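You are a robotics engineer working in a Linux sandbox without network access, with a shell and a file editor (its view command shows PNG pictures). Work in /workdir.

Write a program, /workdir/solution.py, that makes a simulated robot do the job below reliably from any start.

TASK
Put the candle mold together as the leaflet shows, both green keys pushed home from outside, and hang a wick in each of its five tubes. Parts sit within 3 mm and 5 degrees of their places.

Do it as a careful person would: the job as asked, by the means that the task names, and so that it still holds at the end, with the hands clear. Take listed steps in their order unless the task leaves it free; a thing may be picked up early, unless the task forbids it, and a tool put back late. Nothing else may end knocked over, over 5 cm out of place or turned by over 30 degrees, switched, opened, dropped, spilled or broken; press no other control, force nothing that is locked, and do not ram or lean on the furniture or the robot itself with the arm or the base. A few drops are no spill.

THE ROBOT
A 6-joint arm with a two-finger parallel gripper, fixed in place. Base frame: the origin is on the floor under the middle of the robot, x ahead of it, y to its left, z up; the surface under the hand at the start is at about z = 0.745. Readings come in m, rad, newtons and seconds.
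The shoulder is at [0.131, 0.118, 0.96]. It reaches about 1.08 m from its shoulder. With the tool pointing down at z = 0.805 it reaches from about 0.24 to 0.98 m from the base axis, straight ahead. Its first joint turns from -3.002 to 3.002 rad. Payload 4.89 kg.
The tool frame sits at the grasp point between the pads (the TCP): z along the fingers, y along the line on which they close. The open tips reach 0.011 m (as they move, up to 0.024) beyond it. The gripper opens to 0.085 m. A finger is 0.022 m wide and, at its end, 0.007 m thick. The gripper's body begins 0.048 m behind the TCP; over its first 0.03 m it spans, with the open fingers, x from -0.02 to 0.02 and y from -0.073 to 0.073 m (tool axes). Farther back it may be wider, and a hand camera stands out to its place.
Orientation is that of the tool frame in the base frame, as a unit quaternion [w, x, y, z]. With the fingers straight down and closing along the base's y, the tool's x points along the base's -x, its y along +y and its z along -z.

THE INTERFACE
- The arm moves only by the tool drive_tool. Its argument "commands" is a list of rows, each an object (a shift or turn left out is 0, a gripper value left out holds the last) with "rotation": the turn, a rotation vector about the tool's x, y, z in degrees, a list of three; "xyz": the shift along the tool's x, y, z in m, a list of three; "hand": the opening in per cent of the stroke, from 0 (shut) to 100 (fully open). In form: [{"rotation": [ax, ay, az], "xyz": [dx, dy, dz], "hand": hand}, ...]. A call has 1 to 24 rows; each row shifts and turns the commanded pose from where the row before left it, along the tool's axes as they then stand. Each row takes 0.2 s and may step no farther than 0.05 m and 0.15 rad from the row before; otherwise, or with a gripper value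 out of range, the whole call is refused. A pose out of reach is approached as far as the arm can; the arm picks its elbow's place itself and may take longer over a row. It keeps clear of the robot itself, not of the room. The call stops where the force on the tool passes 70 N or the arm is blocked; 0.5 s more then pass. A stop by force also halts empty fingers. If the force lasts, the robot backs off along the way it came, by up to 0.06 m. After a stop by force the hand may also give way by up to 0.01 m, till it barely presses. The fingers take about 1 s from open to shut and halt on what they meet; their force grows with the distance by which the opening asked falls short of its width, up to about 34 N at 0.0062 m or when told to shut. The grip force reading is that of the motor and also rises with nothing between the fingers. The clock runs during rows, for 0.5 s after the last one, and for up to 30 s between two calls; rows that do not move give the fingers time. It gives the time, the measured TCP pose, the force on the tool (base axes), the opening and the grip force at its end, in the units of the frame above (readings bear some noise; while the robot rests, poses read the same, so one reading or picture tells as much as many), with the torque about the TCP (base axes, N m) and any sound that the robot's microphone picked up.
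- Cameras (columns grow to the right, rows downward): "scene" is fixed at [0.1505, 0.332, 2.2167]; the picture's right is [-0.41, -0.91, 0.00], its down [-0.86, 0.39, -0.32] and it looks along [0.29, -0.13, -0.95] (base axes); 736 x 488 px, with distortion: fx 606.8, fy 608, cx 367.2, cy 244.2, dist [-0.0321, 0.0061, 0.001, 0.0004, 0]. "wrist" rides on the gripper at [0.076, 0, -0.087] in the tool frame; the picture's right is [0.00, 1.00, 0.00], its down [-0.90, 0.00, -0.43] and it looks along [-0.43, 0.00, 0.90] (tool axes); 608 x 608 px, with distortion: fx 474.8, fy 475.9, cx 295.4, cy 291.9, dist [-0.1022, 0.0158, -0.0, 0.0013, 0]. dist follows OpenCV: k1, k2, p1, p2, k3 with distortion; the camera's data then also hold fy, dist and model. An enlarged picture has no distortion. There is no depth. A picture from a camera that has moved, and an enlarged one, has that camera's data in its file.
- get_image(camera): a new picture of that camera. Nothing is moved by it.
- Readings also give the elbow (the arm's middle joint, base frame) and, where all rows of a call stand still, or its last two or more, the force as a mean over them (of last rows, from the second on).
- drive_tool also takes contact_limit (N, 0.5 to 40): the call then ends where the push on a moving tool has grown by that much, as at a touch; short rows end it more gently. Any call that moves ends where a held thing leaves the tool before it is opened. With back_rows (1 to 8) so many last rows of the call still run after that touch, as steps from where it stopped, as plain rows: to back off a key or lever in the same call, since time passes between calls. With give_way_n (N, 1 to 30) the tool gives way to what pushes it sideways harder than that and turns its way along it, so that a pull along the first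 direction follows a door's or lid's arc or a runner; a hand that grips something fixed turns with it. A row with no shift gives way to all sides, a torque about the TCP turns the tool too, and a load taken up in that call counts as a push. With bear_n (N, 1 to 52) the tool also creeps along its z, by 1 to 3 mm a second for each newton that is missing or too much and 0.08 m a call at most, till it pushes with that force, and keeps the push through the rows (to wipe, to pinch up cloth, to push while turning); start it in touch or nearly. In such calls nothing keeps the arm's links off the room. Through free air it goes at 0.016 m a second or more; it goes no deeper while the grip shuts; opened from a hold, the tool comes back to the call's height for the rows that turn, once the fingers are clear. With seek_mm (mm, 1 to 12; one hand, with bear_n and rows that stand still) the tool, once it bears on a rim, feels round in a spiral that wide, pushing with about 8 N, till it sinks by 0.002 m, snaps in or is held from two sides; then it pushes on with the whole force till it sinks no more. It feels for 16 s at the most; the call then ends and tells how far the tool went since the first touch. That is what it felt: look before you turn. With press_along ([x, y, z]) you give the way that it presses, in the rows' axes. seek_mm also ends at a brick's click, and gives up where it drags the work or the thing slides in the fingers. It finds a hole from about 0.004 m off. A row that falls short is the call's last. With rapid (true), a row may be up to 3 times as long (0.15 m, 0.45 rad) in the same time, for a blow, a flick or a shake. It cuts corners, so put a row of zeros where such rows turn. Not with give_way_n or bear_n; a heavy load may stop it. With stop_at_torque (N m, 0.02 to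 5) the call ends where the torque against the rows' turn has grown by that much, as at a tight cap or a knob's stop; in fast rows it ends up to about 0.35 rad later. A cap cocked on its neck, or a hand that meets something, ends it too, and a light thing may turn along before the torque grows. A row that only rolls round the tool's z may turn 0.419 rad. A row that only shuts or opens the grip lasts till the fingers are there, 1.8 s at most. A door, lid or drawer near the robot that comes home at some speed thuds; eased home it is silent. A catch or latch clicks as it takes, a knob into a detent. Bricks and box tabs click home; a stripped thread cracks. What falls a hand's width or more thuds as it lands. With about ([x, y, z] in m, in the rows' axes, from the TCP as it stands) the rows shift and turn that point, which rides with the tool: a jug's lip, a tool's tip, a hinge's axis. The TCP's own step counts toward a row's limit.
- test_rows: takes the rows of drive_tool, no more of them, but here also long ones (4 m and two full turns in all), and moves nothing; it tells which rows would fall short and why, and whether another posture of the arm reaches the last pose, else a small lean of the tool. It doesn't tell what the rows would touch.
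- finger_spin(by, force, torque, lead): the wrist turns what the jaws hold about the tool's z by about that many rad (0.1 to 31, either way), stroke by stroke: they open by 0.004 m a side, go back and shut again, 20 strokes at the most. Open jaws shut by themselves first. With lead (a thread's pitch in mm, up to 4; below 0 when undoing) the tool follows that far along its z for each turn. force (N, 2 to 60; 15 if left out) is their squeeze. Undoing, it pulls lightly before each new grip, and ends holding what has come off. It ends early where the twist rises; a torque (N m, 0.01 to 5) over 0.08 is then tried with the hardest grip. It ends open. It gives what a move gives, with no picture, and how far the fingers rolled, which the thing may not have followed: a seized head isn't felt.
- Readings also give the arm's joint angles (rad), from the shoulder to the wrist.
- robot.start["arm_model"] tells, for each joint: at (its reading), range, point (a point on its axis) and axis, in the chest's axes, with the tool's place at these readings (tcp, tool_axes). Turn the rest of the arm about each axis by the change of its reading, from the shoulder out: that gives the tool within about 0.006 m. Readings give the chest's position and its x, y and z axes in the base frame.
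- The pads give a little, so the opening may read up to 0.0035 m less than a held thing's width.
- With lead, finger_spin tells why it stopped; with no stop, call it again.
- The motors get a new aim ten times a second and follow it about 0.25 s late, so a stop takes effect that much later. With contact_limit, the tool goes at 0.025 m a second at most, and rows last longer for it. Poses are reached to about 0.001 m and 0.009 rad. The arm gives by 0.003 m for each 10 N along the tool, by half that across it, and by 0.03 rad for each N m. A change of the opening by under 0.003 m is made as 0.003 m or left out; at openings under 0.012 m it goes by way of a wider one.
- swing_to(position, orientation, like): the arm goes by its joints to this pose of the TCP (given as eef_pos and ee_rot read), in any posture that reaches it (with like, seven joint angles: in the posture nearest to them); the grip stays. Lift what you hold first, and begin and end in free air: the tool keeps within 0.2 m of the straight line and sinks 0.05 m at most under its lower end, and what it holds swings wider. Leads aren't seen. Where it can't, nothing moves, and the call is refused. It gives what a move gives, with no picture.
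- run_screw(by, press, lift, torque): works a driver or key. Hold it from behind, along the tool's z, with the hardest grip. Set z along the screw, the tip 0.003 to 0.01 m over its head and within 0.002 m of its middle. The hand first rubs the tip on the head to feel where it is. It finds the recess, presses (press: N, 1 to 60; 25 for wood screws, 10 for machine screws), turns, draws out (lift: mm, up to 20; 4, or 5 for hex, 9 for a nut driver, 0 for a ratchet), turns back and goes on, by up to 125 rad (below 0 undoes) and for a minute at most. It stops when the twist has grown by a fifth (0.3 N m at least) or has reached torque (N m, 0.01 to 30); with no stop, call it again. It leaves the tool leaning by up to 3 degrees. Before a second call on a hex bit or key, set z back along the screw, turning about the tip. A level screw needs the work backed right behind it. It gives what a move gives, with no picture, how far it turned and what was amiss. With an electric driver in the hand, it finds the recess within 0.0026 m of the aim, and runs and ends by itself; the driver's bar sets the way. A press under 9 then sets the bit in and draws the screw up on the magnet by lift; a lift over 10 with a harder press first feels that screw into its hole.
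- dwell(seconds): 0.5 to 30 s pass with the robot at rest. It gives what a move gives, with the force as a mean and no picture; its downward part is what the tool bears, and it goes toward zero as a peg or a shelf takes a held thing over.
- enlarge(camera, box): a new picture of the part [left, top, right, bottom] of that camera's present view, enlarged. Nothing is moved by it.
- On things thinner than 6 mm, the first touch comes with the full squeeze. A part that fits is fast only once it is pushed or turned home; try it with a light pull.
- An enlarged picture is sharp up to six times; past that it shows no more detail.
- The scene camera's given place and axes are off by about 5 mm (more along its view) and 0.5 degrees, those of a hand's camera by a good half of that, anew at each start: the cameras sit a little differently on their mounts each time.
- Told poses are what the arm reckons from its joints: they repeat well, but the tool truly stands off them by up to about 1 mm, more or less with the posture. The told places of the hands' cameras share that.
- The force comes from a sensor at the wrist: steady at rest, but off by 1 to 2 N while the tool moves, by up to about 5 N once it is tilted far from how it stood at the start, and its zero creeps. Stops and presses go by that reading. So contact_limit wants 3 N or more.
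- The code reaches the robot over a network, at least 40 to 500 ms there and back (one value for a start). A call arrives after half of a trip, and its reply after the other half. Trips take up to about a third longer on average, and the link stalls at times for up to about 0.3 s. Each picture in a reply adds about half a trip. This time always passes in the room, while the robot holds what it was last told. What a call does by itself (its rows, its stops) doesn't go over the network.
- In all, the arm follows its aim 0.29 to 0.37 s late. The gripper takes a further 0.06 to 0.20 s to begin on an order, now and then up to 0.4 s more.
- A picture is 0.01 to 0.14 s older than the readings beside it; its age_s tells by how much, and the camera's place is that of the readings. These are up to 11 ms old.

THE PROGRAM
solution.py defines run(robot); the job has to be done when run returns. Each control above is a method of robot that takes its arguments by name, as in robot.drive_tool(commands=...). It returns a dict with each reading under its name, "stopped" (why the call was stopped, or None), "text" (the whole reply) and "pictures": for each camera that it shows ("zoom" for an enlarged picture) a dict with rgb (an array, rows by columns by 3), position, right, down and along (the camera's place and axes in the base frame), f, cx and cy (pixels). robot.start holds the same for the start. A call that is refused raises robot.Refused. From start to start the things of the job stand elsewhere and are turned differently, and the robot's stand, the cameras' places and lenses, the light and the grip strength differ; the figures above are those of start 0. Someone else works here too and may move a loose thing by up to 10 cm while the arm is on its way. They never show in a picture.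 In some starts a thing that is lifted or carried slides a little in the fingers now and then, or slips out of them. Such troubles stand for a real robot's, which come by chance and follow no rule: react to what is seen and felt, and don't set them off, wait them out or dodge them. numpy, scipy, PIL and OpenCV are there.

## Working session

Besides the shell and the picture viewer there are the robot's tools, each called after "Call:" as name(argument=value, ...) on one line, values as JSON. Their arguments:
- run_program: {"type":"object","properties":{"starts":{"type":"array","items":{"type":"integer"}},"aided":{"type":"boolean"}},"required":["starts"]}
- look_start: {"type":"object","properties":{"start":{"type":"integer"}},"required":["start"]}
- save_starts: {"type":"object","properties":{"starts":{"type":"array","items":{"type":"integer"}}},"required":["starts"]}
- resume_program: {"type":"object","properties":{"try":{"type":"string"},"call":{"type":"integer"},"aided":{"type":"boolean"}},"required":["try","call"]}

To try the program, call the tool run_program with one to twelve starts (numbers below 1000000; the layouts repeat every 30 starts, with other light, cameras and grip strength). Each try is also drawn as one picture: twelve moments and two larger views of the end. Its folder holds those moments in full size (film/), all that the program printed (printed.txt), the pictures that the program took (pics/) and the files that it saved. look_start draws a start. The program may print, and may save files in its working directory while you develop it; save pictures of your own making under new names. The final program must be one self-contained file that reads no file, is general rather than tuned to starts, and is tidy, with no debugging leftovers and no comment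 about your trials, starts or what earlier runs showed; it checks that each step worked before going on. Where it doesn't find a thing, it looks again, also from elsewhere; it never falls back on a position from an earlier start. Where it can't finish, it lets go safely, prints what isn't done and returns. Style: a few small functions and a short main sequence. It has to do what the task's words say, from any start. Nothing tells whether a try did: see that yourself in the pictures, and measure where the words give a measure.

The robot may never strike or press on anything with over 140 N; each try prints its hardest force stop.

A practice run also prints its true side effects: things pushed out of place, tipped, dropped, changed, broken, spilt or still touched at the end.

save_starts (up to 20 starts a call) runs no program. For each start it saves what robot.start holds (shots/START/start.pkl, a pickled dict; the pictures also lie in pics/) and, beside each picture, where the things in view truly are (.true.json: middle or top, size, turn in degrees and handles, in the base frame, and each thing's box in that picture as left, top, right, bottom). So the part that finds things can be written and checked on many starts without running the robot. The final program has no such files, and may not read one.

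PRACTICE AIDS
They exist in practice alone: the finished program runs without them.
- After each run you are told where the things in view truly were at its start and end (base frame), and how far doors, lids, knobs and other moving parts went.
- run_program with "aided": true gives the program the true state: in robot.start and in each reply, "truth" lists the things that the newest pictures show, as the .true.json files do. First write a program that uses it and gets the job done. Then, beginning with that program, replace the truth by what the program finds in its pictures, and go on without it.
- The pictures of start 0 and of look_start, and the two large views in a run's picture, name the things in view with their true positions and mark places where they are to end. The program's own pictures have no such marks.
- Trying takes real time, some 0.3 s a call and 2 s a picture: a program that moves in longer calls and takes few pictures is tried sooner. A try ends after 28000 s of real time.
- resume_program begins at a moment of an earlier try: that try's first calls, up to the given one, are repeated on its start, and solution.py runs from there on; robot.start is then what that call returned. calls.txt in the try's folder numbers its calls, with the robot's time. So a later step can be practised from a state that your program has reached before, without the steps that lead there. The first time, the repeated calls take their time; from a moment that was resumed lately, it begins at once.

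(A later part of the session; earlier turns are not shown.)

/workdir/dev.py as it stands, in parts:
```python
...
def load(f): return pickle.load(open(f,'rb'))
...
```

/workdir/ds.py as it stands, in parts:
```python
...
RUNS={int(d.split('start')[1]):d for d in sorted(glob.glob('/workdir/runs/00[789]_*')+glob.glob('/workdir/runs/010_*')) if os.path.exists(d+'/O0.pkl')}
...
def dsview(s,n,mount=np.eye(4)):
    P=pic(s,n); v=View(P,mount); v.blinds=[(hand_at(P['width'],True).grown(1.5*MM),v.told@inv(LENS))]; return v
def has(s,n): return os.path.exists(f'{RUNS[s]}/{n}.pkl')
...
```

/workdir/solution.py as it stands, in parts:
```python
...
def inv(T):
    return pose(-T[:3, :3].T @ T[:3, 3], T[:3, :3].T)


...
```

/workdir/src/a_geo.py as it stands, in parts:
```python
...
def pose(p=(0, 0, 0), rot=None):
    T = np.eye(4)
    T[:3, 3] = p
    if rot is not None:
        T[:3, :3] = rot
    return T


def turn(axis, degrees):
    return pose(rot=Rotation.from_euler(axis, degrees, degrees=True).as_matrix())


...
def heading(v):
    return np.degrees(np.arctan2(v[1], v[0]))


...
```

```bash
cd /workdir && cat src/e_arm.py src/f_plan.py
```

```text
# ---------------------------------------------------------------- the arm

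def between(A, B, step, degrees=8.0):
    """Evenly spaced poses on the straight way from A to B, without A."""
    distance, rotation = gap(A, B)
    count = int(max(1, np.ceil(distance / step), np.ceil(rotation / degrees)))
    spin = Rotation.from_matrix(A[:3, :3].T @ B[:3, :3]).as_rotvec()
    return [pose(A[:3, 3] + s * (B[:3, 3] - A[:3, 3]), A[:3, :3] @ cv2.Rodrigues(s * spin)[0])
            for s in np.arange(1, count + 1) / count]


class Kinematics:
    """The arm's joints, as robot.start describes them."""

    def __init__(self, start):
        model = start["arm_model"]
        self.used = [i for i, axis in enumerate(model["axis"]) if np.any(axis)]
        chest = np.array(start["chest position"], float)
        self.rest, self.limits, axes, points = (np.array(model[k], float)[self.used]
                                                for k in ("at", "range", "axis", "point"))
        self.axes, self.points = unit(axes), points + chest
        self.tool = frame(chest + model["tcp"], model["tool_axes"][2], model["tool_axes"][0])

    def forward(self, q):
        """The tool's pose, and each joint's point and axis."""
        T, points, axes = np.eye(4), [], []
        for point, axis, change in zip(self.points, self.axes, q - self.rest):
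            points.append(apply(T, point))
            axes.append(T[:3, :3] @ axis)
            rot = cv2.Rodrigues(axis * change)[0]
            T = T @ pose(point - rot @ point, rot)
        return T @ self.tool, np.array(points), np.array(axes)

    def solve(self, T):
        """Joint angles for the pose in the start's kind of posture, or None if it is out of easy reach."""
        swing = heading(T[:3, 3] - self.points[0]) - heading(self.tool[:3, 3] - self.points[0])
        roll = heading(T[:3, 1]) - heading(self.tool[:3, 1]) - swing
        q = self.rest + np.radians([swing, 0, 0, 0, 0, -roll])
        for _ in range(25):
            now, points, axes = self.forward(q)
            error = np.r_[T[:3, 3] - now[:3, 3], cv2.Rodrigues(T[:3, :3] @ now[:3, :3].T)[0].ravel()]
            if np.abs(error).max() < 2e-4:
                q[5] = (q[5] + np.pi) % (2 * np.pi) - np.pi
                inside = (q > self.limits[:, 0] + 0.12).all() and (q < self.limits[:, 1] - 0.12).all()
                return q if inside and q[2] > 0.3 and abs(np.sin(q[4])) > 0.4 else None
            J = np.hstack([np.cross(axes, now[:3, 3] - points), axes]).T
            step = J.T @ np.linalg.solve(J @ J.T + 1e-4 * np.eye(6), error)
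            q = q + step / max(1.0, np.abs(step).max() / 0.5)
        return None

    def spheres(self, q):
        """The middles of balls, 6 cm in radius, that cover the forearm and the wrist."""
        T, points, _ = self.forward(q)
        chain = [points[2], points[3], points[4], apply(T, (0, 0, -0.242))]
        return np.vstack([np.linspace(a, b, n) for a, b, n in zip(chain, chain[1:], (8, 4, 4))])


class Arm:
    """Moves the hand and takes pictures. Poses are those of the wrist camera's reckoning."""

    def __init__(self, robot):
        self.robot = robot
        self.joints = Kinematics(robot.start)
        self.mount = np.eye(4)
        self.offsets = [np.zeros(6)]
        self.note(robot.start)

    def note(self, reply):
        w, x, y, z = reply["ee_rot"]
        self.reading = pose(reply["eef_pos"], Rotation.from_quat([x, y, z, w]).as_matrix())
        bias = twist(np.mean(self.offsets[-12:], axis=0))
        self.hand = pose(self.reading[:3, 3] + bias[:3, 3], bias[:3, :3] @ self.reading[:3, :3])
        self.q = np.array(reply["joint angles"])[self.joints.used]
        self.width, self.force, self.stopped = reply["width"], np.array(reply["contact_force"]), reply["stopped"]
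        return reply

    def follow(self, path, step=45 * MM, **options):
        """Drives through the poses; returns False if something stopped the hand."""
        poses = [T for A, B in zip([self.hand, *path], path) for T in between(A, B, step)]
        while poses:
            batch = between(self.hand, poses[0], 48 * MM, 8.4) + poses[1:]
            batch, poses = batch[:24], batch[24:]
            moves = [inv(A) @ B for A, B in zip([self.hand, *batch], batch)]
            self.note(self.robot.drive_tool(commands=[
                {"xyz": M[:3, 3].tolist(), "rotation": Rotation.from_matrix(M[:3, :3]).as_rotvec(True).tolist()}
                for M in moves], **options))
            if self.stopped:
                return False
        return True

    def grip(self, width):
        row = {"hand": float(np.clip(100 * width / STROKE, 0, 100))}
        self.note(self.robot.drive_tool(commands=[row, {}]))
        return self.width

    def view(self, picture):
        view = View(picture, self.mount)
        self.hand = view.told @ inv(LENS)
        view.blinds = [(hand_at(self.width, True).grown(1.5 * MM), self.hand)]
        return view

    def look(self):
        view = self.view(self.robot.get_image(camera="wrist")["pictures"]["wrist"])
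        spin = cv2.Rodrigues(self.hand[:3, :3] @ self.reading[:3, :3].T)[0].ravel()
        self.offsets.append(np.r_[self.hand[:3, 3] - self.reading[:3, 3], spin])
        return view

    def zoom(self, view, points, margin=8 * MM):
        """An enlarged picture of the part of the present view that holds the points."""
        pixels = view.project(points)
        half = np.ptp(pixels, axis=0).max() / 2 + margin / view.pixel_size(points).min()
        half = int(np.clip(half, view.size[0] / 12, view.size[0] / 2))
        u, v = np.clip((pixels.min(0) + pixels.max(0)) / 2, half, view.size - half).astype(int).tolist()
        reply = self.robot.enlarge(camera="wrist", box=[u - half, v - half, u + half, v + half])
        return self.view(reply["pictures"]["zoom"])


def tool_down(bearing, pitch=0.0):
    """Fingers down, the camera looking toward the bearing; pitch swings the fingers that way, too."""
    return turn("z", bearing) @ turn("y", 180 - pitch)


def viewpoint(target, bearing, slant, distance):
    """The hand's pose for seeing the target from `slant` degrees off the vertical."""
    T = tool_down(bearing, slant - 15)
    sight = T[:3, :3] @ (-np.sin(np.radians(15)), 0, np.cos(np.radians(15)))
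    return pose(np.asarray(target) - distance * sight - T[:3, :3] @ LENS[:3, 3], T[:3, :3])


# ---------------------------------------------------------------- planning grasps

# Where each kind can be gripped: the closing axis, the x, y and z range (mm) between the pads, and a penalty.
HOLDS = {
    "cup": [(1, (-3, 3), (-12.5, 12.5), (2, 16), 0)],
    "post": [(0, (-6, 6), (-11, 11), (88, 110), 0.1), (1, (-6, 6), (-13, 13), (88, 110), 0.2),
             *[(axis, (-11, 11), (-18, 18), (z - 11, z + 11), (68 - z) / 100)
               for axis in (0, 1) for z in (68, 54, 40, 24)]],
    "plate": [(1, (-10, 10), (-28, 28), (-9, -1), 0)],
    "key": [(1, (-12.4, 0), (-7, 7), (3, 20), 0), (0, (-12.4, 0), (-7, 7), (9, 20), 0.2),
            (2, (-12.4, 0), (-7, 7), (0, 20), 0.2)],
    "tube": [(1, (-3, 3), (-13.5, 13.5), (94, 106), 0),
             *[(1, (-3, 3), (-11, 11), (z - 9, z + 9), 0.2) for z in (78, 64, 50, 36, 26)]],
    "wick": [(1, (-10, 10), (-4.5, 4.5), (3, 13), 0), (0, (-15, 15), (-3, 3), (3, 13), 0.3)],
}
SPINS = {"cup": range(0, 360, 15), "tube": range(0, 360, 15), "key": (0,)}
SLACK = 12 * MM
RELEASE = 8 * MM
HEADROOM = 0.13 * UP

Grasp = collections.namedtuple("Grasp", "cost G width")
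Plan = collections.namedtuple("Plan", "cost thing spin grasp way goal")


def spins(kind):
    """The turns about its z axis that leave a thing of this kind looking the same."""
    return [turn("z", a) for a in SPINS.get(kind, (0, 180))]


@functools.lru_cache(maxsize=None)
def grasps(kind):
    """Poses of the hand in the frame of a thing of this kind, those with the most pad on it first."""
    found = []
    for axis, *ranges, penalty in HOLDS[kind]:
        low, high = np.array(ranges).T * MM
        centre, size = (low + high) / 2, high - low
        closing, u, v = np.roll(np.eye(3), -axis, axis=0)
        face = np.array([a * u + b * v for a in np.linspace(-0.5, 0.5, 9) for b in np.linspace(-0.5, 0.5, 9)]) * size
        rolls = (0, -8, 8, -12, 12) if kind == "plate" else (0,)
        for sign, a, roll in itertools.product((1, -1), np.radians(range(0, 360, 15)), rolls):
            along = np.cos(a) * u + np.sin(a) * v
            T = frame(centre, along, np.cross(sign * closing, along))
            x, _, z = (face @ T[:3, :3]).T / MM
            for side, depth in itertools.product((0, -3, 3, -6, 6), (-2, 0, 2, 4, 6, 8, 11)):
                share = np.mean((np.abs(x - side) < 11) & (z < depth))
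                cost = penalty + 1.5 * (1 - share) ** 2 + 0.02 * abs(side) + 0.01 * abs(roll) - 0.002 * depth
                if share > 0.28:
                    G = T @ turn("x", roll) @ shift(x=side * MM, z=depth * MM - fingertip(size[axis]))
                    found.append(Grasp(cost, G, size[axis] + abs(roll) * 0.1 * MM))
    return sorted(found, key=lambda grasp: grasp.cost)


@functools.lru_cache(maxsize=None)
def fits_round(kind, index):
    """Whether nothing but the pads touches the thing in this one of its grasps."""
    _, G, width = grasps(kind)[index]
    return all(SHAPES[kind].gap_to(hand_at(width + more), G) > gap
               for more, gap in ((2 * MM, 0.3 * MM), (SLACK, 1.5 * MM)))


def slant_cost(hands):
    """How unwelcome the slant of each of the hand's poses is."""
    pitch, roll = np.degrees(np.arccos(-hands[..., 2, 2].clip(-1, 1))), np.abs(hands[..., 2, 1])
    outward = (hands[..., :2, 0] * unit(hands[..., :2, 3])).sum(-1)
    return np.where((pitch < 63) & (roll < 0.7), 0.3 * (pitch / 45) ** 2 + roll + 0.04 * (1 + outward), np.inf)


def along_way(T, offsets, step=12 * MM):
    """Poses on the way from T through the offsets from it."""
    corners = [T] + [pose(offset) @ T for offset in offsets]
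    return [P for A, B in zip(corners, corners[1:]) for P in between(A, B, step)]


class Room:
    """Tells how much space the things on the table leave for the arm, the hand and what it holds."""

    def __init__(self, things, floor, joints):
        self.floor, self.joints = floor, joints
        self.items = [(piece, thing) for thing in things
                      for piece in (thing.shape.pieces if thing.kind.endswith("tray") else [thing.shape])]
        self.balls = np.array([[*apply(thing.T, piece.middle), piece.radius] for piece, thing in self.items])
        self.comfort = np.array([thing.comfort for _, thing in self.items] + [4 * MM])

    def gaps(self, shape, T):
        """The shape's gap to each thing and, last, to the table."""
        gaps = np.full(len(self.comfort), FAR)
        gaps[-1] = apply(T, shape.corners)[:, 2].min() - self.floor
        for i, ball in enumerate(self.balls):
            if np.linalg.norm(ball[:3] - apply(T, shape.middle)) < ball[3] + shape.radius + FAR:
                gaps[i] = shape.gap_to(self.items[i][0], inv(T) @ self.items[i][1].T)
        return gaps

    def rough_crowding(self, hands, width):
        """A quick lower bound of the crowding at each of many poses of the hand, by a few of its points."""
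        shape = hand_at(width)
        few = np.vstack([shape.solids[0][:8], shape.solids[4][:8], shape.wire[::14]])
        points = few @ hands[:, :3, :3].swapaxes(1, 2) + hands[:, None, :3, 3]
        gaps = np.full((len(self.comfort), *points.shape[:2]), FAR)
        gaps[-1] = points[..., 2] - self.floor
        for i, (piece, thing) in enumerate(self.items):
            if np.linalg.norm(self.balls[i, :3] - hands[:, :3, 3], axis=1).min() < self.balls[i, 3] + 0.22:
                local = (points - thing.T[:3, 3]) @ thing.T[:3, :3]
                near = (np.abs(local - piece.middle) < piece.half + self.comfort[i]).all(-1)
                if near.any():
                    gaps[i, near] = piece.distance(local[near])
        share = (gaps.min(2) / self.comfort[:, None]).clip(None, 1)
        return np.where(share.min(0) < 0.28, np.inf, ((1 - share) ** 2).sum(0))

    def crowding(self, poses, width):
        """How unwelcome it is that the hand passes through the poses; infinite where it comes too near."""
        share = np.ones(len(self.comfort))
        for T in poses:
            share = np.minimum(share, self.gaps(hand_at(width), T) / self.comfort)
            if share.min() < 0.28:
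                return np.inf
        return ((1 - share) ** 2).sum()

    def arm_is_clear(self, q):
        if q is None:
            return False
        balls = self.joints.spheres(q)
        gaps = [piece.distance(apply(inv(thing.T), balls)).min() for piece, thing in self.items]
        return min(balls[:, 2].min() - self.floor, *gaps) > 70 * MM

    def reaches(self, *poses):
        return all(self.arm_is_clear(self.joints.solve(T)) for T in poses)

    def lets_out(self, shape, T, way):
        """Whether a thing can go this way without pressing on what it touches now or meeting anything else."""
        least = np.minimum(self.gaps(shape, T) - 1.5 * MM, 0.3 * self.comfort)
        return all((self.gaps(shape, P) > least).all() for P in along_way(T, way))


def ways_out(thing, hand):
    """Ways to take a thing from its place, as offsets: straight up, back along the fingers, or first sideways."""
    starts = [[]]
    if not thing.upright or thing.kind == "plate":
        starts.append([-0.08 * hand[:3, 2]])
    if not thing.upright:
        length = unit(thing.T[:3, 2] * (1, 1, 0))
        starts += [[6 * MM * UP, 6 * MM * UP + far * length] for far in (0.03, -0.03, 0.06, -0.06)]
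    return [start + [(start[-1] if start else 0) + HEADROOM] for start in starts]


def pick_cost(room, thing, hand, width, budget):
    """The cost of taking the thing with the hand in this pose, and the way out."""
    cost = max(room.crowding([hand], width), room.crowding([hand], width + SLACK))
    if cost < budget and room.reaches(hand):
        for i, way in enumerate(ways_out(thing, hand)):
            total = max(cost, room.crowding(along_way(hand, way), width + SLACK)) + 0.15 * min(i, 2)
            if total < budget and room.lets_out(thing.shape, thing.T, way) and room.reaches(pose(way[-1]) @ hand):
                return total, way
    return np.inf, None


def place_cost(room, goal, hand, width, budget):
    """The cost of setting a thing down at the goal with the hand in this pose, and of leaving it there."""
    cost = max(room.crowding([hand], width), room.crowding([hand], width + RELEASE))
    if cost < budget and room.reaches(hand, pose(goal.entry + HEADROOM) @ hand):
        return max(cost, room.crowding(along_way(hand, [HEADROOM], 20 * MM), width + RELEASE))
    return np.inf


def cheapest(bounds, judge, budget):
    """The least (cost, result) that judge(i, budget) gives, asked only where the lower bound leaves hope."""
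    best = np.inf, None
    for i in np.argsort(bounds, kind="stable"):
        if bounds[i] >= min(budget, best[0] - 0.05):
            break
        best = min(best, judge(i, min(budget, best[0])), key=lambda entry: entry[0])
    return best


def plan_move(room, thing, goals, budget):
    """The cheapest way to bring the thing to one of the goals with one grasp, or None."""
    turns, options = spins(thing.kind), grasps(thing.kind)
    relative = np.array([grasp.G for grasp in options])[:, None]
    picks, places = thing.T @ np.array(turns) @ relative, np.array([goal.T for goal in goals]) @ relative
    at_pick, at_place = slant_cost(picks), slant_cost(places) + [goal.cost for goal in goals]

    def bounds(hands, costs, width):
        costs, open_ = costs.copy(), np.isfinite(costs)
        costs[open_] += room.rough_crowding(hands[open_], width)
        return costs

    def judge(i, budget):
        grasp = options[i]
        budget -= grasp.cost
        pick_bounds = bounds(picks[i], at_pick[i], grasp.width + SLACK)
        if pick_bounds.min() + at_place[i].min() > budget:
            return np.inf, None
        place_bounds = bounds(places[i], at_place[i], grasp.width + RELEASE)
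        if pick_bounds.min() + place_bounds.min() > budget or not fits_round(thing.kind, i):
            return np.inf, None

        def judge_pick(j, budget):
            cost, way = pick_cost(room, thing, picks[i, j], grasp.width, budget - at_pick[i, j])
            return at_pick[i, j] + cost, (turns[j], grasp, way)

        def judge_place(j, budget):
            cost = place_cost(room, goals[j], places[i, j], grasp.width, budget - at_place[i, j])
            return at_place[i, j] + cost, goals[j]

        place, goal = cheapest(place_bounds, judge_place, budget - pick_bounds.min())
        pick, choice = cheapest(pick_bounds, judge_pick, budget - place)
        return grasp.cost + pick + place, (choice, goal)

    cost, result = cheapest([grasp.cost for grasp in options] + at_pick.min(1) + at_place.min(1), judge, budget)
    return Plan(cost, thing, *result[0], result[1]) if cost < budget else None


# ---------------------------------------------------------------- where the parts belong

# The places of the parts in the base's frame, in the leaflet's order.
SLOTS = {
    "cup": [shift(x * MM, 0, -8 * MM) for x in PITCH],
    "post": [shift(x * MM) for x in ENDS],
    "plate": [shift(z=90 * MM)],
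    "key": [turn("z", a) @ shift(-114 * MM, 0, 90 * MM) for a in (0, 180)],
    "tube": [shift(x * MM, 0, -4 * MM) for x in PITCH],
    "wick": [shift(x * MM, 0, 102 * MM) @ turn("z", 90) for x in PITCH],
}
# How far (mm) each kind goes in, and from how high over its seat it may be let go.
DEPTH = {"cup": 8, "post": 12, "plate": 33, "key": 22, "tube": 94, "wick": 85}
DROPS = {"cup": (0, 2), "tube": (0, 5, 10), "wick": (0,)}

Goal = collections.namedtuple("Goal", "cost T entry slot drop", defaults=(None, 0))


def slot_goals(kind, base, slot):
    goals = []
    for spin, drop in itertools.product(spins(kind), DROPS.get(kind, (0,))):
        T = shift(z=drop * MM) @ base @ SLOTS[kind][slot] @ spin
        entry = -(DEPTH[kind] + 5) * MM * T[:3, 0] if kind == "key" else np.zeros(3)
        goals.append(Goal(0.06 * drop, T, entry, slot, drop * MM))
    return goals
```

View /workdir/start0/pics/000_scene.png

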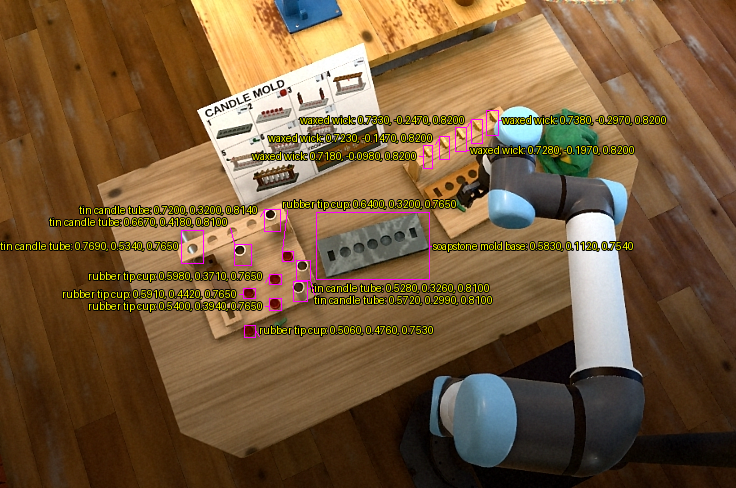

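```bash
cd /workdir && cat collect.py ds.py t1.py t2.py t4.py t5.py all.sh dev.py; ls runs; ls runs/007_start3 2>/dev/null | head; ls v
```

```text
import pickle
class Rec:
    def __init__(s,r): s.r=r; s.start=r.start; s.Refused=r.Refused
    def __getattr__(s,n):
        def f(**k):
            o=getattr(s.r,n)(**k)
            if o.get('pictures'): s.last=list(o['pictures'].values())[0]
            return o
        return f
def save(r,a,name):
    P=dict(r.last); P['width']=a.width; P['reading']=a.reading
    P['png']=cv2.imencode('.png',P.pop('rgb'))[1]; pickle.dump(P,open(name+'.pkl','wb'))
def go(a,T):
    q=a.joints.solve(T)
    if q is None: return False
    n=int(np.abs(q-a.q).max()/0.2)+2
    path=[a.joints.forward(x)[0] for x in np.linspace(a.q,q,n)[1:-1]]
    ok=a.follow(path+[T])
    if not ok or gap(a.hand,T)[0]>0.003: print('off',a.stopped,gap(a.hand,T))
    return True
def run(robot):
    r=Rec(robot); a=Arm(r)
    T=robot.start['truth']
    if isinstance(T,dict): T=T.get('things',T)
    g=lambda n:np.array([t['centre'] for t in T if n in t['name']])
    B=g('base')[0]; B[2]=0.763; b=heading(B); rad=np.hypot(*B[:2])
    a.follow([shift(z=max(0,1.1-a.hand[2,3]))@a.hand])
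    def shot(name,X,opts):
        for o in opts:
            if go(a,viewpoint(X,*o)):
                v=a.look(); save(r,a,name); return v
        print('no view',name)
    ov={}
    for i,da in enumerate((-26,0,26)):
        ov[i]=shot(f'O{i}',apply(turn('z',da),B),[(b+da,s,0.55) for s in (15,22,30)])
    side=apply(turn('z',b),(0,0.08,0))
    for i,(X,db,s) in enumerate(((B+side,0,10),(B-side,0,10),(B,-85,10),(B,0,42),(B,85,10),(B,160,5))):
        shot(f'B{i}',X,[(b+db,s,0.34),(b+db,s+10,0.34),(b+db*0.8,s,0.34)])
    go(a,viewpoint(B,b,15,0.45))
    w=[t for t in T if 'wick' in t['name']]
    R=shift(*g('wick').mean(0)[:2],BOARD)@turn('z',w[0]['yaw'])
    L=np.vstack([g('cup'),g('tube')]); L=(L.min(0)+L.max(0))/2
    c=[find_flat([ov[i]],'tube tray',L,0.3) for i in (2,)]; sc,L=max(c,key=lambda x:x[0]); print('tube tray',sc,L[:3,3])
    for n,F in (('L',L),('R',R)):
        y=heading(F[:3,0])
        shot(n+'0',apply(F,(-0.08,0,0.02)),[(y,s,0.45) for s in (8,15,22,30,38)])
        shot(n+'1',apply(F,(-0.13,0,0.02)),[(y-40,s,0.45) for s in (38,45)])
        shot(n+'2',apply(F,(-0.13,0,0.02)),[(y+40,s,0.45) for s in (38,45)])
        shot(n+'3',apply(F,(-0.22,0,0.02)),[(y,s,0.45) for s in (15,22,30)])
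exec(open('/workdir/dev.py').read())
RUNS={int(d.split('start')[1]):d for d in sorted(glob.glob('/workdir/runs/00[789]_*')+glob.glob('/workdir/runs/010_*')) if os.path.exists(d+'/O0.pkl')}
def pic(s,n):
    P=load(f'{RUNS[s]}/{n}.pkl'); P['rgb']=cv2.imdecode(P['png'],1); return P
def dsview(s,n,mount=np.eye(4)):
    P=pic(s,n); v=View(P,mount); v.blinds=[(hand_at(P['width'],True).grown(1.5*MM),v.told@inv(LENS))]; return v
def has(s,n): return os.path.exists(f'{RUNS[s]}/{n}.pkl')
def tile(ims,cols,size=None,labels=None):
    out=[]
    for i,im in enumerate(ims):
        if size: k=size/max(im.shape[:2]); im=cv2.resize(im,None,fx=k,fy=k,interpolation=cv2.INTER_AREA)
        im=im.copy()
        if labels: cv2.putText(im,str(labels[i]),(3,14),0,0.5,(0,255,255),1)
        out.append(im)
    H=max(i.shape[0] for i in out);W=max(i.shape[1] for i in out)
    out=[cv2.copyMakeBorder(i,0,H-i.shape[0],0,W-i.shape[1],0) for i in out]
    while len(out)%cols: out.append(out[0]*0)
    return np.vstack([np.hstack(out[i:i+cols]) for i in range(0,len(out),cols)])
exec(open('/workdir/ds.py').read())
M=load('v/mounts.pkl')
out={}
for s in sorted(RUNS):
    m,B=M[s]
    res={}
    for n,o,k in (('L','O2','tube tray'),('R','O0','wick tray')):
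        t0=time.time()
        v=dsview(s,o,m)
        c=v.on_level([[304,220]],TABLE)[0]
        sc,T=find_flat([v,dsview(s,'O1',m)],k,c,0.3)
        vs=[dsview(s,f'{n}{i}',m) for i in range(4) if has(s,f'{n}{i}')]
        T2=refine(vs,SHAPES[k],T,(6,4,2,1),FLAT)
        res[k]=T2
        print(s,k,'%.2f'%sc,'%.2f'%support(vs,SHAPES[k],T2,1.5),'d %.1f'%(gap(T,T2)[0]*1000),'rel bearing %.0f'%(heading(T2[:3,3])-heading(B[:3,3])),'yaw-bearing %.0f'%(heading(T2[:3,0])-heading(B[:3,3])),'dist %.2f'%np.linalg.norm(apply(T2,(-.08,0,0))-B[:3,3]),'%.1fs'%(time.time()-t0),end=' | ')
    print()
    out[s]=res
pickle.dump(out,open('v/trays.pkl','wb'))
import sys
exec(open('/workdir/ds.py').read())
M=load('v/mounts.pkl'); TR=load('v/trays.pkl')
def world(s,verbose=True):
    m,B=M[s]; t0=time.time()
    V={n:dsview(s,n,m) for n in ('O0','O1','O2','L0','L1','L2','L3','R0','R1','R2','R3') if has(s,n)}
    vs=list(V.values())
    known=[Thing('base',B)]+[Thing(k,T) for k,T in TR[s].items()]
    known+=find_leaflet(vs,B[:3,3],0.5,known)
    known+=find_cloth(vs,TR[s]['wick tray'][:3,3],0.45)
    LOG.clear()
    for kind,n in (('plate',1),('mouth',5),('post',2),('cup',5),('key',2),('tube',5),('wick',5)):
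        t1=time.time()
        if kind=='tube': n-=sum(t.kind=='tube' for t in known)
        zones={'plate':'R','wick':'R','post':'LR','key':'LR'}.get(kind,'L')
        for z in zones:
            if n: known+=detect([v for k,v in V.items() if k[0]==z],kind,apply(TR[s][{'L':'tube tray','R':'wick tray'}[z]],(-.14,0,0)),0.27,known,n//len(zones))
        if verbose: print('  ',kind,' '.join('%.1f/%.2f'%(l[2],l[3]) for l in LOG if l[0]==kind),'%.1fs'%(time.time()-t1))
    errs=[]
    for t in truth(s):
        k=t['name'].split()[-1]
        c=[x for x in known if x.kind==k]
        if not c: errs.append(k+' missing'); continue
        x=min(c,key=lambda x:np.linalg.norm(x.middle-t['centre'])); d=np.linalg.norm(x.middle-t['centre'])*1000; a=angle(x.T[:3,2],UP)-t['tilt']
        if d>3.2 or abs(a)>4: errs.append('%s d%.1f a%.0f'%(k,d,a))
    print(s,[t.kind for t in known if t.kind in('leaflet','cloth')],errs,'tilts',[(t.kind,round(angle(t.T[:3,2],UP))) for t in known if t.kind in('post','key','plate')],'%.0fs'%(time.time()-t0),flush=True)
    for t in known: t.views=[]
    pickle.dump([(t.kind,t.T,t.shape.solids[0] if t.kind=='cloth' else None) for t in known],open(f'v/world{s}.pkl','wb'))
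    return V,known
if __name__=='__main__':
    for s in map(int,sys.argv[1:]):
        V,known=world(s)
        cv2.imwrite(f'v/w{s}.png',tile([draw(V[n],bodies(known)) for n in ('L3','L2','R3')],3))
import sys
exec(open('/workdir/ds.py').read())
M=load('v/mounts.pkl'); ims=[]
for a in sys.argv[1:]:
    s,ns=a.split(':'); s=int(s)
    W=[Thing(k,T,shape=Shape([c*1000],spacing=8) if c is not None else None) for k,T,c in load(f'v/world{s}.pkl') if 'tray' not in k]
    for n in ns.split(','): ims.append(draw(dsview(s,n,M[s][0]),bodies(W))[:480])
cv2.imwrite('v/a.png',tile(ims,3))
import sys
exec(open('/workdir/ds.py').read()); exec(open('/workdir/src/e_arm.py').read()); exec(open('/workdir/src/f_plan.py').read())
def getworld(s): return [Thing(k,T,shape=Shape([c*1000],spacing=8) if c is not None else None) for k,T,c in load(f'v/world{s}.pkl')]
def respin(t):
    if t.kind in('cup','tube') and not t.upright: t.T=frame(t.T[:3,3],t.T[:3,2],UP)
for s in map(int,sys.argv[1:]):
    W=getworld(s); K=Kinematics(load(f'shots/{s}/start.pkl')); B=W[0]; floor=B.T[2,3]-.018
    for t in W: respin(t)
    out=[]
    for kind in SLOTS:
        for slot,t in enumerate([t for t in W if t.kind==kind]):
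            t0=time.time()
            if os.environ.get('V') and out: print(out.pop(),flush=True)
            p=plan_move(Room([x for x in W if x is not t],floor,K),t,slot_goals(kind,B.T,slot),2.5)
            tilt=angle(t.T[:3,2],UP)
            if p:
                H=t.T@p.spin@p.grasp.G; tip=apply(p.grasp.G,(0,0,fingertip(p.grasp.width)))*1000
                if p.cost>0.75 or tilt>5 or kind=='plate' or slot==0 and s==3: out.append('%s t%.0f c%.2f w%.0f tip%s pitch%.0f/%.0f way%d drop%.0f %.0fs'%(kind,tilt,p.cost,p.grasp.width*1000,np.round(tip).astype(int).tolist(),angle(H[:3,2],-UP),angle((p.goal.T@p.grasp.G)[:3,2],-UP),len(p.way),p.goal.drop*1000,time.time()-t0))
            else: out.append('%s t%.0f NONE %.0fs'%(kind,tilt,time.time()-t0))
            t.T=B.T@SLOTS[kind][slot]; t.slot=slot
    print(s,'\n   '.join(out),flush=True)
export OMP_NUM_THREADS=1 OPENBLAS_NUM_THREADS=1; (python3 t2.py 0 1 2 3 4 5 8 11 > v/o1.txt 2>&1 & python3 t2.py 12 13 19 20 25 27 28 > v/o2.txt 2>&1; wait); cat v/o1.txt v/o2.txt | sed 's/ [0-9]*\.[0-9]s$/;/; s/[0-9.]*\///g; s/\[.leaflet., .cloth.\]//' | tr -d "\n'()," | sed 's/   plate/\nplate/g; s/  */ /g'
import pickle,glob,os
exec(open('/workdir/src/a_geo.py').read())
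def load(f): return pickle.load(open(f,'rb'))
def camT(P):
    R=np.column_stack([P['right'],P['down'],P['along']]); u,s,vt=np.linalg.svd(R)
    return pose(P['position'],u@vt)
def project(P,T,X):
    c=apply(inv(T),X); x=c[...,0]/c[...,2]; y=c[...,1]/c[...,2]
    if 'dist' in P:
        k1,k2,p1,p2,k3=P['dist']; r2=x*x+y*y; s=1+r2*(k1+r2*(k2+r2*k3))
        x,y=x*s+2*p1*x*y+p2*(r2+2*x*x), y*s+p1*(r2+2*y*y)+2*p2*x*y
    return np.stack([P['cx']+P['f']*x,P['cy']+P.get('fy',P['f'])*y],-1)
def rect(P,C,T,xr,yr,ppm,grid=10):
    xs=np.arange(xr[0],xr[1],1/ppm); ys=np.arange(yr[1],yr[0],-1/ppm)
    X,Y=np.meshgrid(xs,ys); W=apply(T,np.stack([X,Y,0*X],-1)*MM)
    uv=project(P,C,W).astype(np.float32)
    im=cv2.remap(P['rgb'][:,:,::-1].copy(),uv[...,0],uv[...,1],cv2.INTER_CUBIC)
    im=(255*(im/255.)**0.6).astype(np.uint8); o=im.copy()
    for x in np.arange(np.ceil(xr[0]/grid)*grid,xr[1],grid):
        u=int(round((x-xr[0])*ppm)); cv2.line(o,(u,0),(u,o.shape[0]),(255,255,0),1); cv2.putText(im,'%d'%x,(u+1,10),0,0.33,(255,0,0),1)
    for y in np.arange(np.ceil(yr[0]/grid)*grid,yr[1],grid):
        v=int(round((yr[1]-y)*ppm)); cv2.line(o,(0,v),(o.shape[1],v),(255,255,0),1); cv2.putText(im,'%d'%y,(1,v-1),0,0.33,(255,0,0),1)
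    return cv2.addWeighted(im,0.8,o,0.2,0)
exec(open('/workdir/src/c_view.py').read())
np.set_printoptions(precision=2,suppress=True,linewidth=200)
def draw(view,items,k=1,crop=None,gamma=0.7):
    im=(255*(view.rgb[:,:,::-1]/255.)**gamma).astype(np.uint8); im=cv2.resize(im,None,fx=k,fy=k,interpolation=cv2.INTER_CUBIC)
    for j,(shape,T) in enumerate(items):
        idx=visible_edges(view,shape,T)
        for u in view.project(apply(T,shape.points[idx])):
            u=(u+0.5)*k-0.5; cv2.circle(im,(int(u[0]*16),int(u[1]*16)),12,[(255,255,0),(0,255,0),(255,0,255),(255,0,0)][j%4],-1,cv2.LINE_AA,4)
    return im
def show(T): return '%s rpy %s'%(np.round(T[:3,3]*1000,1),np.round(Rotation.from_matrix(T[:3,:3]).as_euler('xyz',degrees=True),2))
NOM=shift(0.0764,0,-0.0865)@turn('z',90)@turn('x',-25.49)
def fingers(w):
    h=w*500; t=11+np.sqrt(57.5**2-(h-5.7)**2)-44
    return Shape([b*[1,s,1] for s in (1,-1) for b in (box((-13,13),(h-2,h+14),(t-40,t+2)),box((-22,22),(h-2,h+34),(t-60,t-34)))]+[box((-22,22),(-75,75),(-90,-45))],spacing=50)
def mkview(f,mount=np.eye(4)):
    P=load(f); v=View(P,mount); v.blinds=[(fingers(P.get('width',0.085)),v.told@inv(NOM))]; return v
def fitdims(views,make,dims,T,free=FREE,reaches=(2,1,1,.6,.6,.4,.4),fixed=(),others=()):
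    names=[k for k in dims if k not in fixed]
    for reach in reaches:
        sh=make(**dims); Js=[];es=[];ws=[]
        alt=[make(**{**dims,k:dims[k]+1e-3}) for k in names]
        from scipy.spatial import cKDTree
        trees=[cKDTree(a.points) for a in alt]
        for v in views:
            m=match_edges(v,sh,T,reach*MM,others)
            if len(m[0])==0: continue
            e=edge_errors(v,T,m); cols=[]
            for d in free:
                c=pose(T[:3,3]); cols.append((edge_errors(v,c@twist(np.eye(6)[d]*1e-6)@inv(c)@T,m)-e)/1e-6)
            for a,t in zip(alt,trees):
                dd,i=t.query(m[0]); cols.append(np.where(dd<1e-5,(edge_errors(v,T,(a.points[i],)+m[1:])-e)/1e-6,0))
            Js.append(np.column_stack(cols));es.append(e);ws.append(m[3].clip(0,6)/6)
        J=np.vstack(Js);e=np.concatenate(es);w=np.concatenate(ws)
        x=robust_step(lambda x:e+J@x,J.shape[1],w,0.6*reach*MM,np.r_[np.array([.1,.1,.1,1e-5,1e-5,1e-5])[list(free)],np.full(len(names),.5)])
        c=pose(T[:3,3]); T=c@twist(np.eye(6)[:,free]@x[:len(free)])@inv(c)@T
        dims={**dims,**{k:dims[k]+1000*d for k,d in zip(names,x[len(free):])}}
    print({k:round(float(v),2) for k,v in dims.items()},show(T),'sup %.2f'%support(views,make(**dims),T))
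    return dims,T
import json,time
exec(open('/workdir/src/b_models.py').read())
exec(open('/workdir/src/d_find.py').read());exec(open('/workdir/src/d_parts.py').read())
def truth(s): return json.load(open(f'/workdir/shots/{s%30}/pics/000_scene.true.json'))['things']
def Rq(q): return Rotation.from_quat([q[1],q[2],q[3],q[0]]).as_matrix()
003_start0
004_start0
005_start1
005_start2
005_start4
006_start0
007_start1
007_start20
007_start27
008_start0
008_start11
008_start12
008_start13
008_start19
008_start2
008_start25
008_start28
008_start3
008_start4
008_start5
008_start8
C0.npy
a.png
b.png
m1.png
m2.png
mounts.pkl
o1.txt
o2.txt
prof
trays.pkl
w0.png
w1.png
w11.png
w12.png
w13.png
w19.png
w2.png
w20.png
w25.png
w27.png
w28.png
w3.png
w4.png
w5.png
w8.png
world0.pkl
world1.pkl
world11.pkl
world12.pkl
world13.pkl
world19.pkl
world2.pkl
world20.pkl
world25.pkl
world27.pkl
world28.pkl
world3.pkl
world4.pkl
world5.pkl
world8.pkl
```

```bash
cd /workdir && export OMP_NUM_THREADS=1 OPENBLAS_NUM_THREADS=1 && python3 t4.py 3:L0,L1,R0 12:L0,L3,R1 && python3 - <<'E'
import pickle
S=pickle.load(open('shots/3/start.pkl','rb'))
print(S['text'][:1500])
print(S['arm_model'])
E
ls runs/008_start3; sed -n 1,8p runs/008_start3/calls.txt | cut -c1-300; tail -3 runs/008_start3/calls.txt | cut -c1-200
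```

```text
time_s: 0.0
eef_pos: [0.4513, 0.2583, 1.0274]
ee_rot: [0.0, -0.001, 1.0, 0.0]
contact_force: [0.0, 0.0, 0.0]
ft_torque: [0.0, 0.0, 0.0]
width: 0.0852
grip_force: 0.1
joint angles: [0.293, -0.059, 0.0, 1.927, 1.868, 1.571, 0.291]
elbow: [0.034, -0.0012, 1.384]
chest position: [-0.0, 0.0, 0.96]
chest axes: [[1.0, 0.0, 0.0], [0.0, 1.0, 0.0], [0.0, 0.0, 1.0]]
{'at': [0.29356, -0.05952, 0.0, 1.92737, 1.86733, 1.5701, 0.29234], 'range': [[-2.96706, 2.96706], [-1.65806, 1.95477], [0.0, 0.0], [0.03491, 2.86234], [-1.15192, 4.76475], [-2.96706, 2.96706], [-3.05433, 3.05433]], 'point': [[0.06, 0.0, 0.0], [0.0201, 0.1321, 0.0], [0.0201, 0.1321, 0.0], [0.0338, -0.0006, 0.4242], [0.3926, 0.1078, 0.3095], [0.3558, 0.2294, 0.3095], [0.4515, 0.2584, 0.2095]], 'axis': [[0.0, 0.0, 1.0], [-0.2893, 0.9572, 0.0], [0.0, 0.0, 0.0], [-0.2893, 0.9572, 0.0], [0.2893, -0.9572, 0.0], [-0.9572, -0.2893, 0.0005], [-0.0006, 0.0005, -1.0]], 'slides': [False, False, False, False, False, False, False], 'tcp': [0.4514, 0.2585, 0.0674], 'tool_axes': [[-1.0, -0.0013, 0.0006], [-0.0013, 1.0, 0.0005], [-0.0006, 0.0005, -1.0]]}
B0.pkl
B1.pkl
B2.pkl
B3.pkl
B4.pkl
B5.pkl
L0.pkl
L1.pkl
L2.pkl
L3.pkl
O0.pkl
O1.pkl
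O2.pkl
R0.pkl
R1.pkl
R2.pkl
R3.pkl
calls.txt
film
film.png
pics
printed.txt
solution.py
1 1.2 s drive_tool
2 4.2 s drive_tool
3 4.5 s get_image
4 7.2 s drive_tool
5 7.4 s get_image
6 9.6 s drive_tool
7 9.8 s get_image
8 12.4 s drive_tool
34 66.5 s get_image
35 68.9 s drive_tool
36 69.2 s get_image
```

View /workdir/v/a.png

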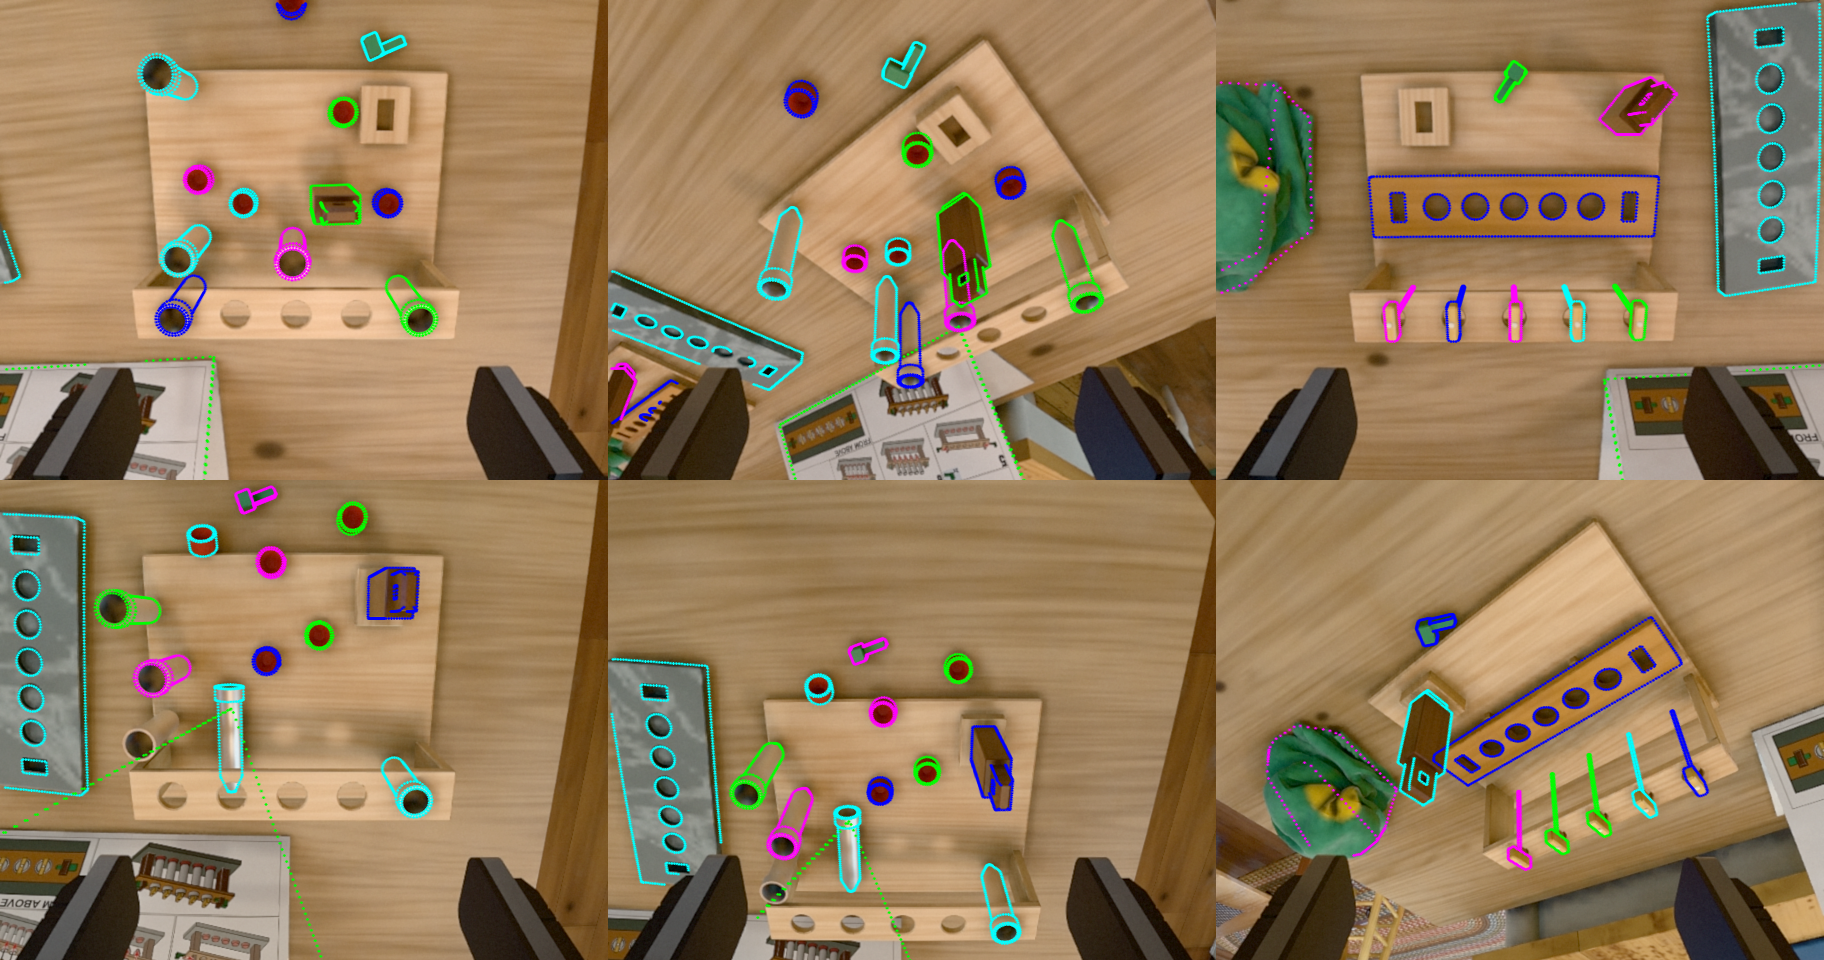

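```bash
cd /workdir && export OMP_NUM_THREADS=1 OPENBLAS_NUM_THREADS=1 && cat > t.py <<'E'
exec(open('/workdir/ds.py').read())
for s in sorted(RUNS):
    W={k:T for k,T,c in load(f'v/world{s}.pkl')}
    L=W['leaflet']; a=inv(W['tube tray'])@L; b=inv(W['wick tray'])@L
    B=W['base']; F=pose(B[:3,3])@turn('z',heading(B[:3,3])); c=inv(F)@L
    print(s,'tube',np.round(a[:2,3]*1000),round(heading(a[:3,0])),'wick',np.round(b[:2,3]*1000),round(heading(b[:3,0])),'base',np.round(c[:2,3]*1000),round(heading(c[:3,0])),'abs',round(heading(L[:3,0])), 'B',B[:2,3], round(heading((inv(F)@B)[:3,0])))
E
python3 t.py
```

```text
0 tube [ 106. -254.] 4 wick [135. 352.] -2 base [249.   8.] -7 abs 4 B [0.58 0.11] 72
1 tube [  94. -316.] 2 wick [ 96. 304.] 2 base [223.  -7.] 2 abs 3 B [0.69 0.01] 166
2 tube [  84. -262.] 3 wick [ 68. 382.] 6 base [226.  34.] -5 abs 4 B [0.59 0.09] 145
3 tube [ 109. -300.] 4 wick [108. 312.] 3 base [242.  23.] -7 abs 3 B [0.59 0.1 ] -1
4 tube [ 111. -312.] 2 wick [193. 244.] -16 base [209. -94.] -8 abs 2 B [0.61 0.11] 152
5 tube [ 105. -339.] 5 wick [ 60. 298.] 10 base [186. -44.] -3 abs 50 B [0.45 0.59] 0
8 tube [ 101. -378.] 4 wick [100. 231.] 3 base [228. -60.] 4 abs 49 B [0.49 0.49] -141
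11 tube [ 108. -331.] 5 wick [172. 220.] -8 base [250.  29.] 21 abs 5 B [ 0.58 -0.17] 5
12 tube [148.   3.] -72 wick [223. 567.] -80 base [190. 308.] -60 abs -73 B [ 0.61 -0.14] -174
13 tube [ 107. -283.] 3 wick [ 86. 361.] 5 base [136. 164.] 18 abs 2 B [ 0.65 -0.18] 12
19 tube [  79. -313.] 2 wick [ 66. 322.] 5 base [181.  -1.] 2 abs 2 B [0.72 0.01] 154
20 tube [ 111. -311.] 3 wick [ 44. 326.] 9 base [231. -43.] -10 abs 3 B [0.7  0.15] 127
25 tube [ 104. -314.] 4 wick [ 59. 341.] 10 base [169. -19.] -4 abs 4 B [0.65 0.1 ] -144
27 tube [ 101. -285.] 1 wick [144. 314.] -7 base [251. -16.] 1 abs 46 B [0.44 0.44] -30
28 tube [ 100. -318.] 6 wick [105. 293.] 6 base [190. -33.] 0 abs 6 B [0.63 0.07] 62
```

```bash
cd /workdir && export OMP_NUM_THREADS=1 OPENBLAS_NUM_THREADS=1 && cat > t.py <<'E'
exec(open('/workdir/ds.py').read())
for s in sorted(RUNS)[::2]:
    print(s,' '.join('%s %.2f,%.2f,%.2f'%(n,*dsview(s,n).wood) for n in ('O1','B0','B3','L0','L1','L3','R0','R2') if has(s,n)))
E
python3 t.py; python3 -c "
import json;print(json.load(open('/workdir/shots/3/pics/000_scene.true.json'))['things'][:2])"
```

```text
0 O1 0.29,0.38,4.60 B0 0.29,0.38,4.62 B3 0.29,0.36,4.64 L0 0.30,0.39,4.69 L1 0.30,0.38,4.65 L3 0.29,0.38,4.68 R0 0.31,0.42,4.46 R2 0.30,0.40,4.52
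2 O1 0.28,0.41,4.63 B0 0.29,0.41,4.76 B3 0.28,0.39,4.68 L0 0.29,0.42,4.79 L1 0.29,0.42,4.77 L3 0.29,0.42,4.73 R0 0.30,0.45,4.66 R2 0.29,0.43,4.70
4 O1 0.34,0.46,4.84 B0 0.34,0.46,4.83 B3 0.33,0.44,5.01 L0 0.35,0.47,4.90 L1 0.34,0.45,4.95 L3 0.34,0.46,4.88 R0 0.35,0.50,4.80 R2 0.34,0.48,4.78
8 O1 0.25,0.40,4.69 B0 0.25,0.41,4.76 B3 0.25,0.39,4.70 L0 0.26,0.41,4.83 L1 0.25,0.41,4.75 L3 0.25,0.41,4.73 R0 0.27,0.46,4.64 R2 0.25,0.42,4.77
12 O1 0.28,0.45,4.60 B0 0.28,0.45,4.57 B3 0.28,0.46,4.70 L0 0.29,0.45,4.63 L1 0.29,0.46,4.66 L3 0.28,0.45,4.58 R0 0.29,0.48,4.54 R2 0.28,0.48,4.52
19 O1 0.30,0.45,4.64 B0 0.30,0.46,4.66 B3 0.30,0.45,4.65 L0 0.30,0.46,4.75 L1 0.30,0.46,4.70 L3 0.30,0.46,4.61 R0 0.32,0.51,4.60 R2 0.30,0.47,4.61
25 O1 0.29,0.42,4.74 B0 0.29,0.42,4.66 B3 0.29,0.40,4.76 L0 0.30,0.43,4.74 L1 0.29,0.43,4.67 L3 0.30,0.44,4.68 R0 0.31,0.48,4.61 R2 0.30,0.43,4.62
28 O1 0.29,0.39,4.63 B0 0.29,0.40,4.61 B3 0.29,0.38,4.63 L0 0.30,0.40,4.65 L1 0.29,0.40,4.61 L3 0.29,0.40,4.66 R0 0.30,0.43,4.68 R2 0.30,0.41,4.54
[{'name': 'soapstone mold base', 'centre': [0.589, 0.099, 0.754], 'size': [0.27, 0.1, 0.018], 'yaw': 8.0, 'tilt': 0, 'foot_top_z': [0.745, 0.763], 'box': [346, 185, 444, 322]}, {'name': 'rubber tip cup', 'centre': [0.469, 0.47, 0.753], 'size': [0.025, 0.025, 0.016], 'yaw': 65.0, 'tilt': 0, 'foot_top_z': [0.745, 0.761], 'box': [227, 357, 241, 370]}]
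```

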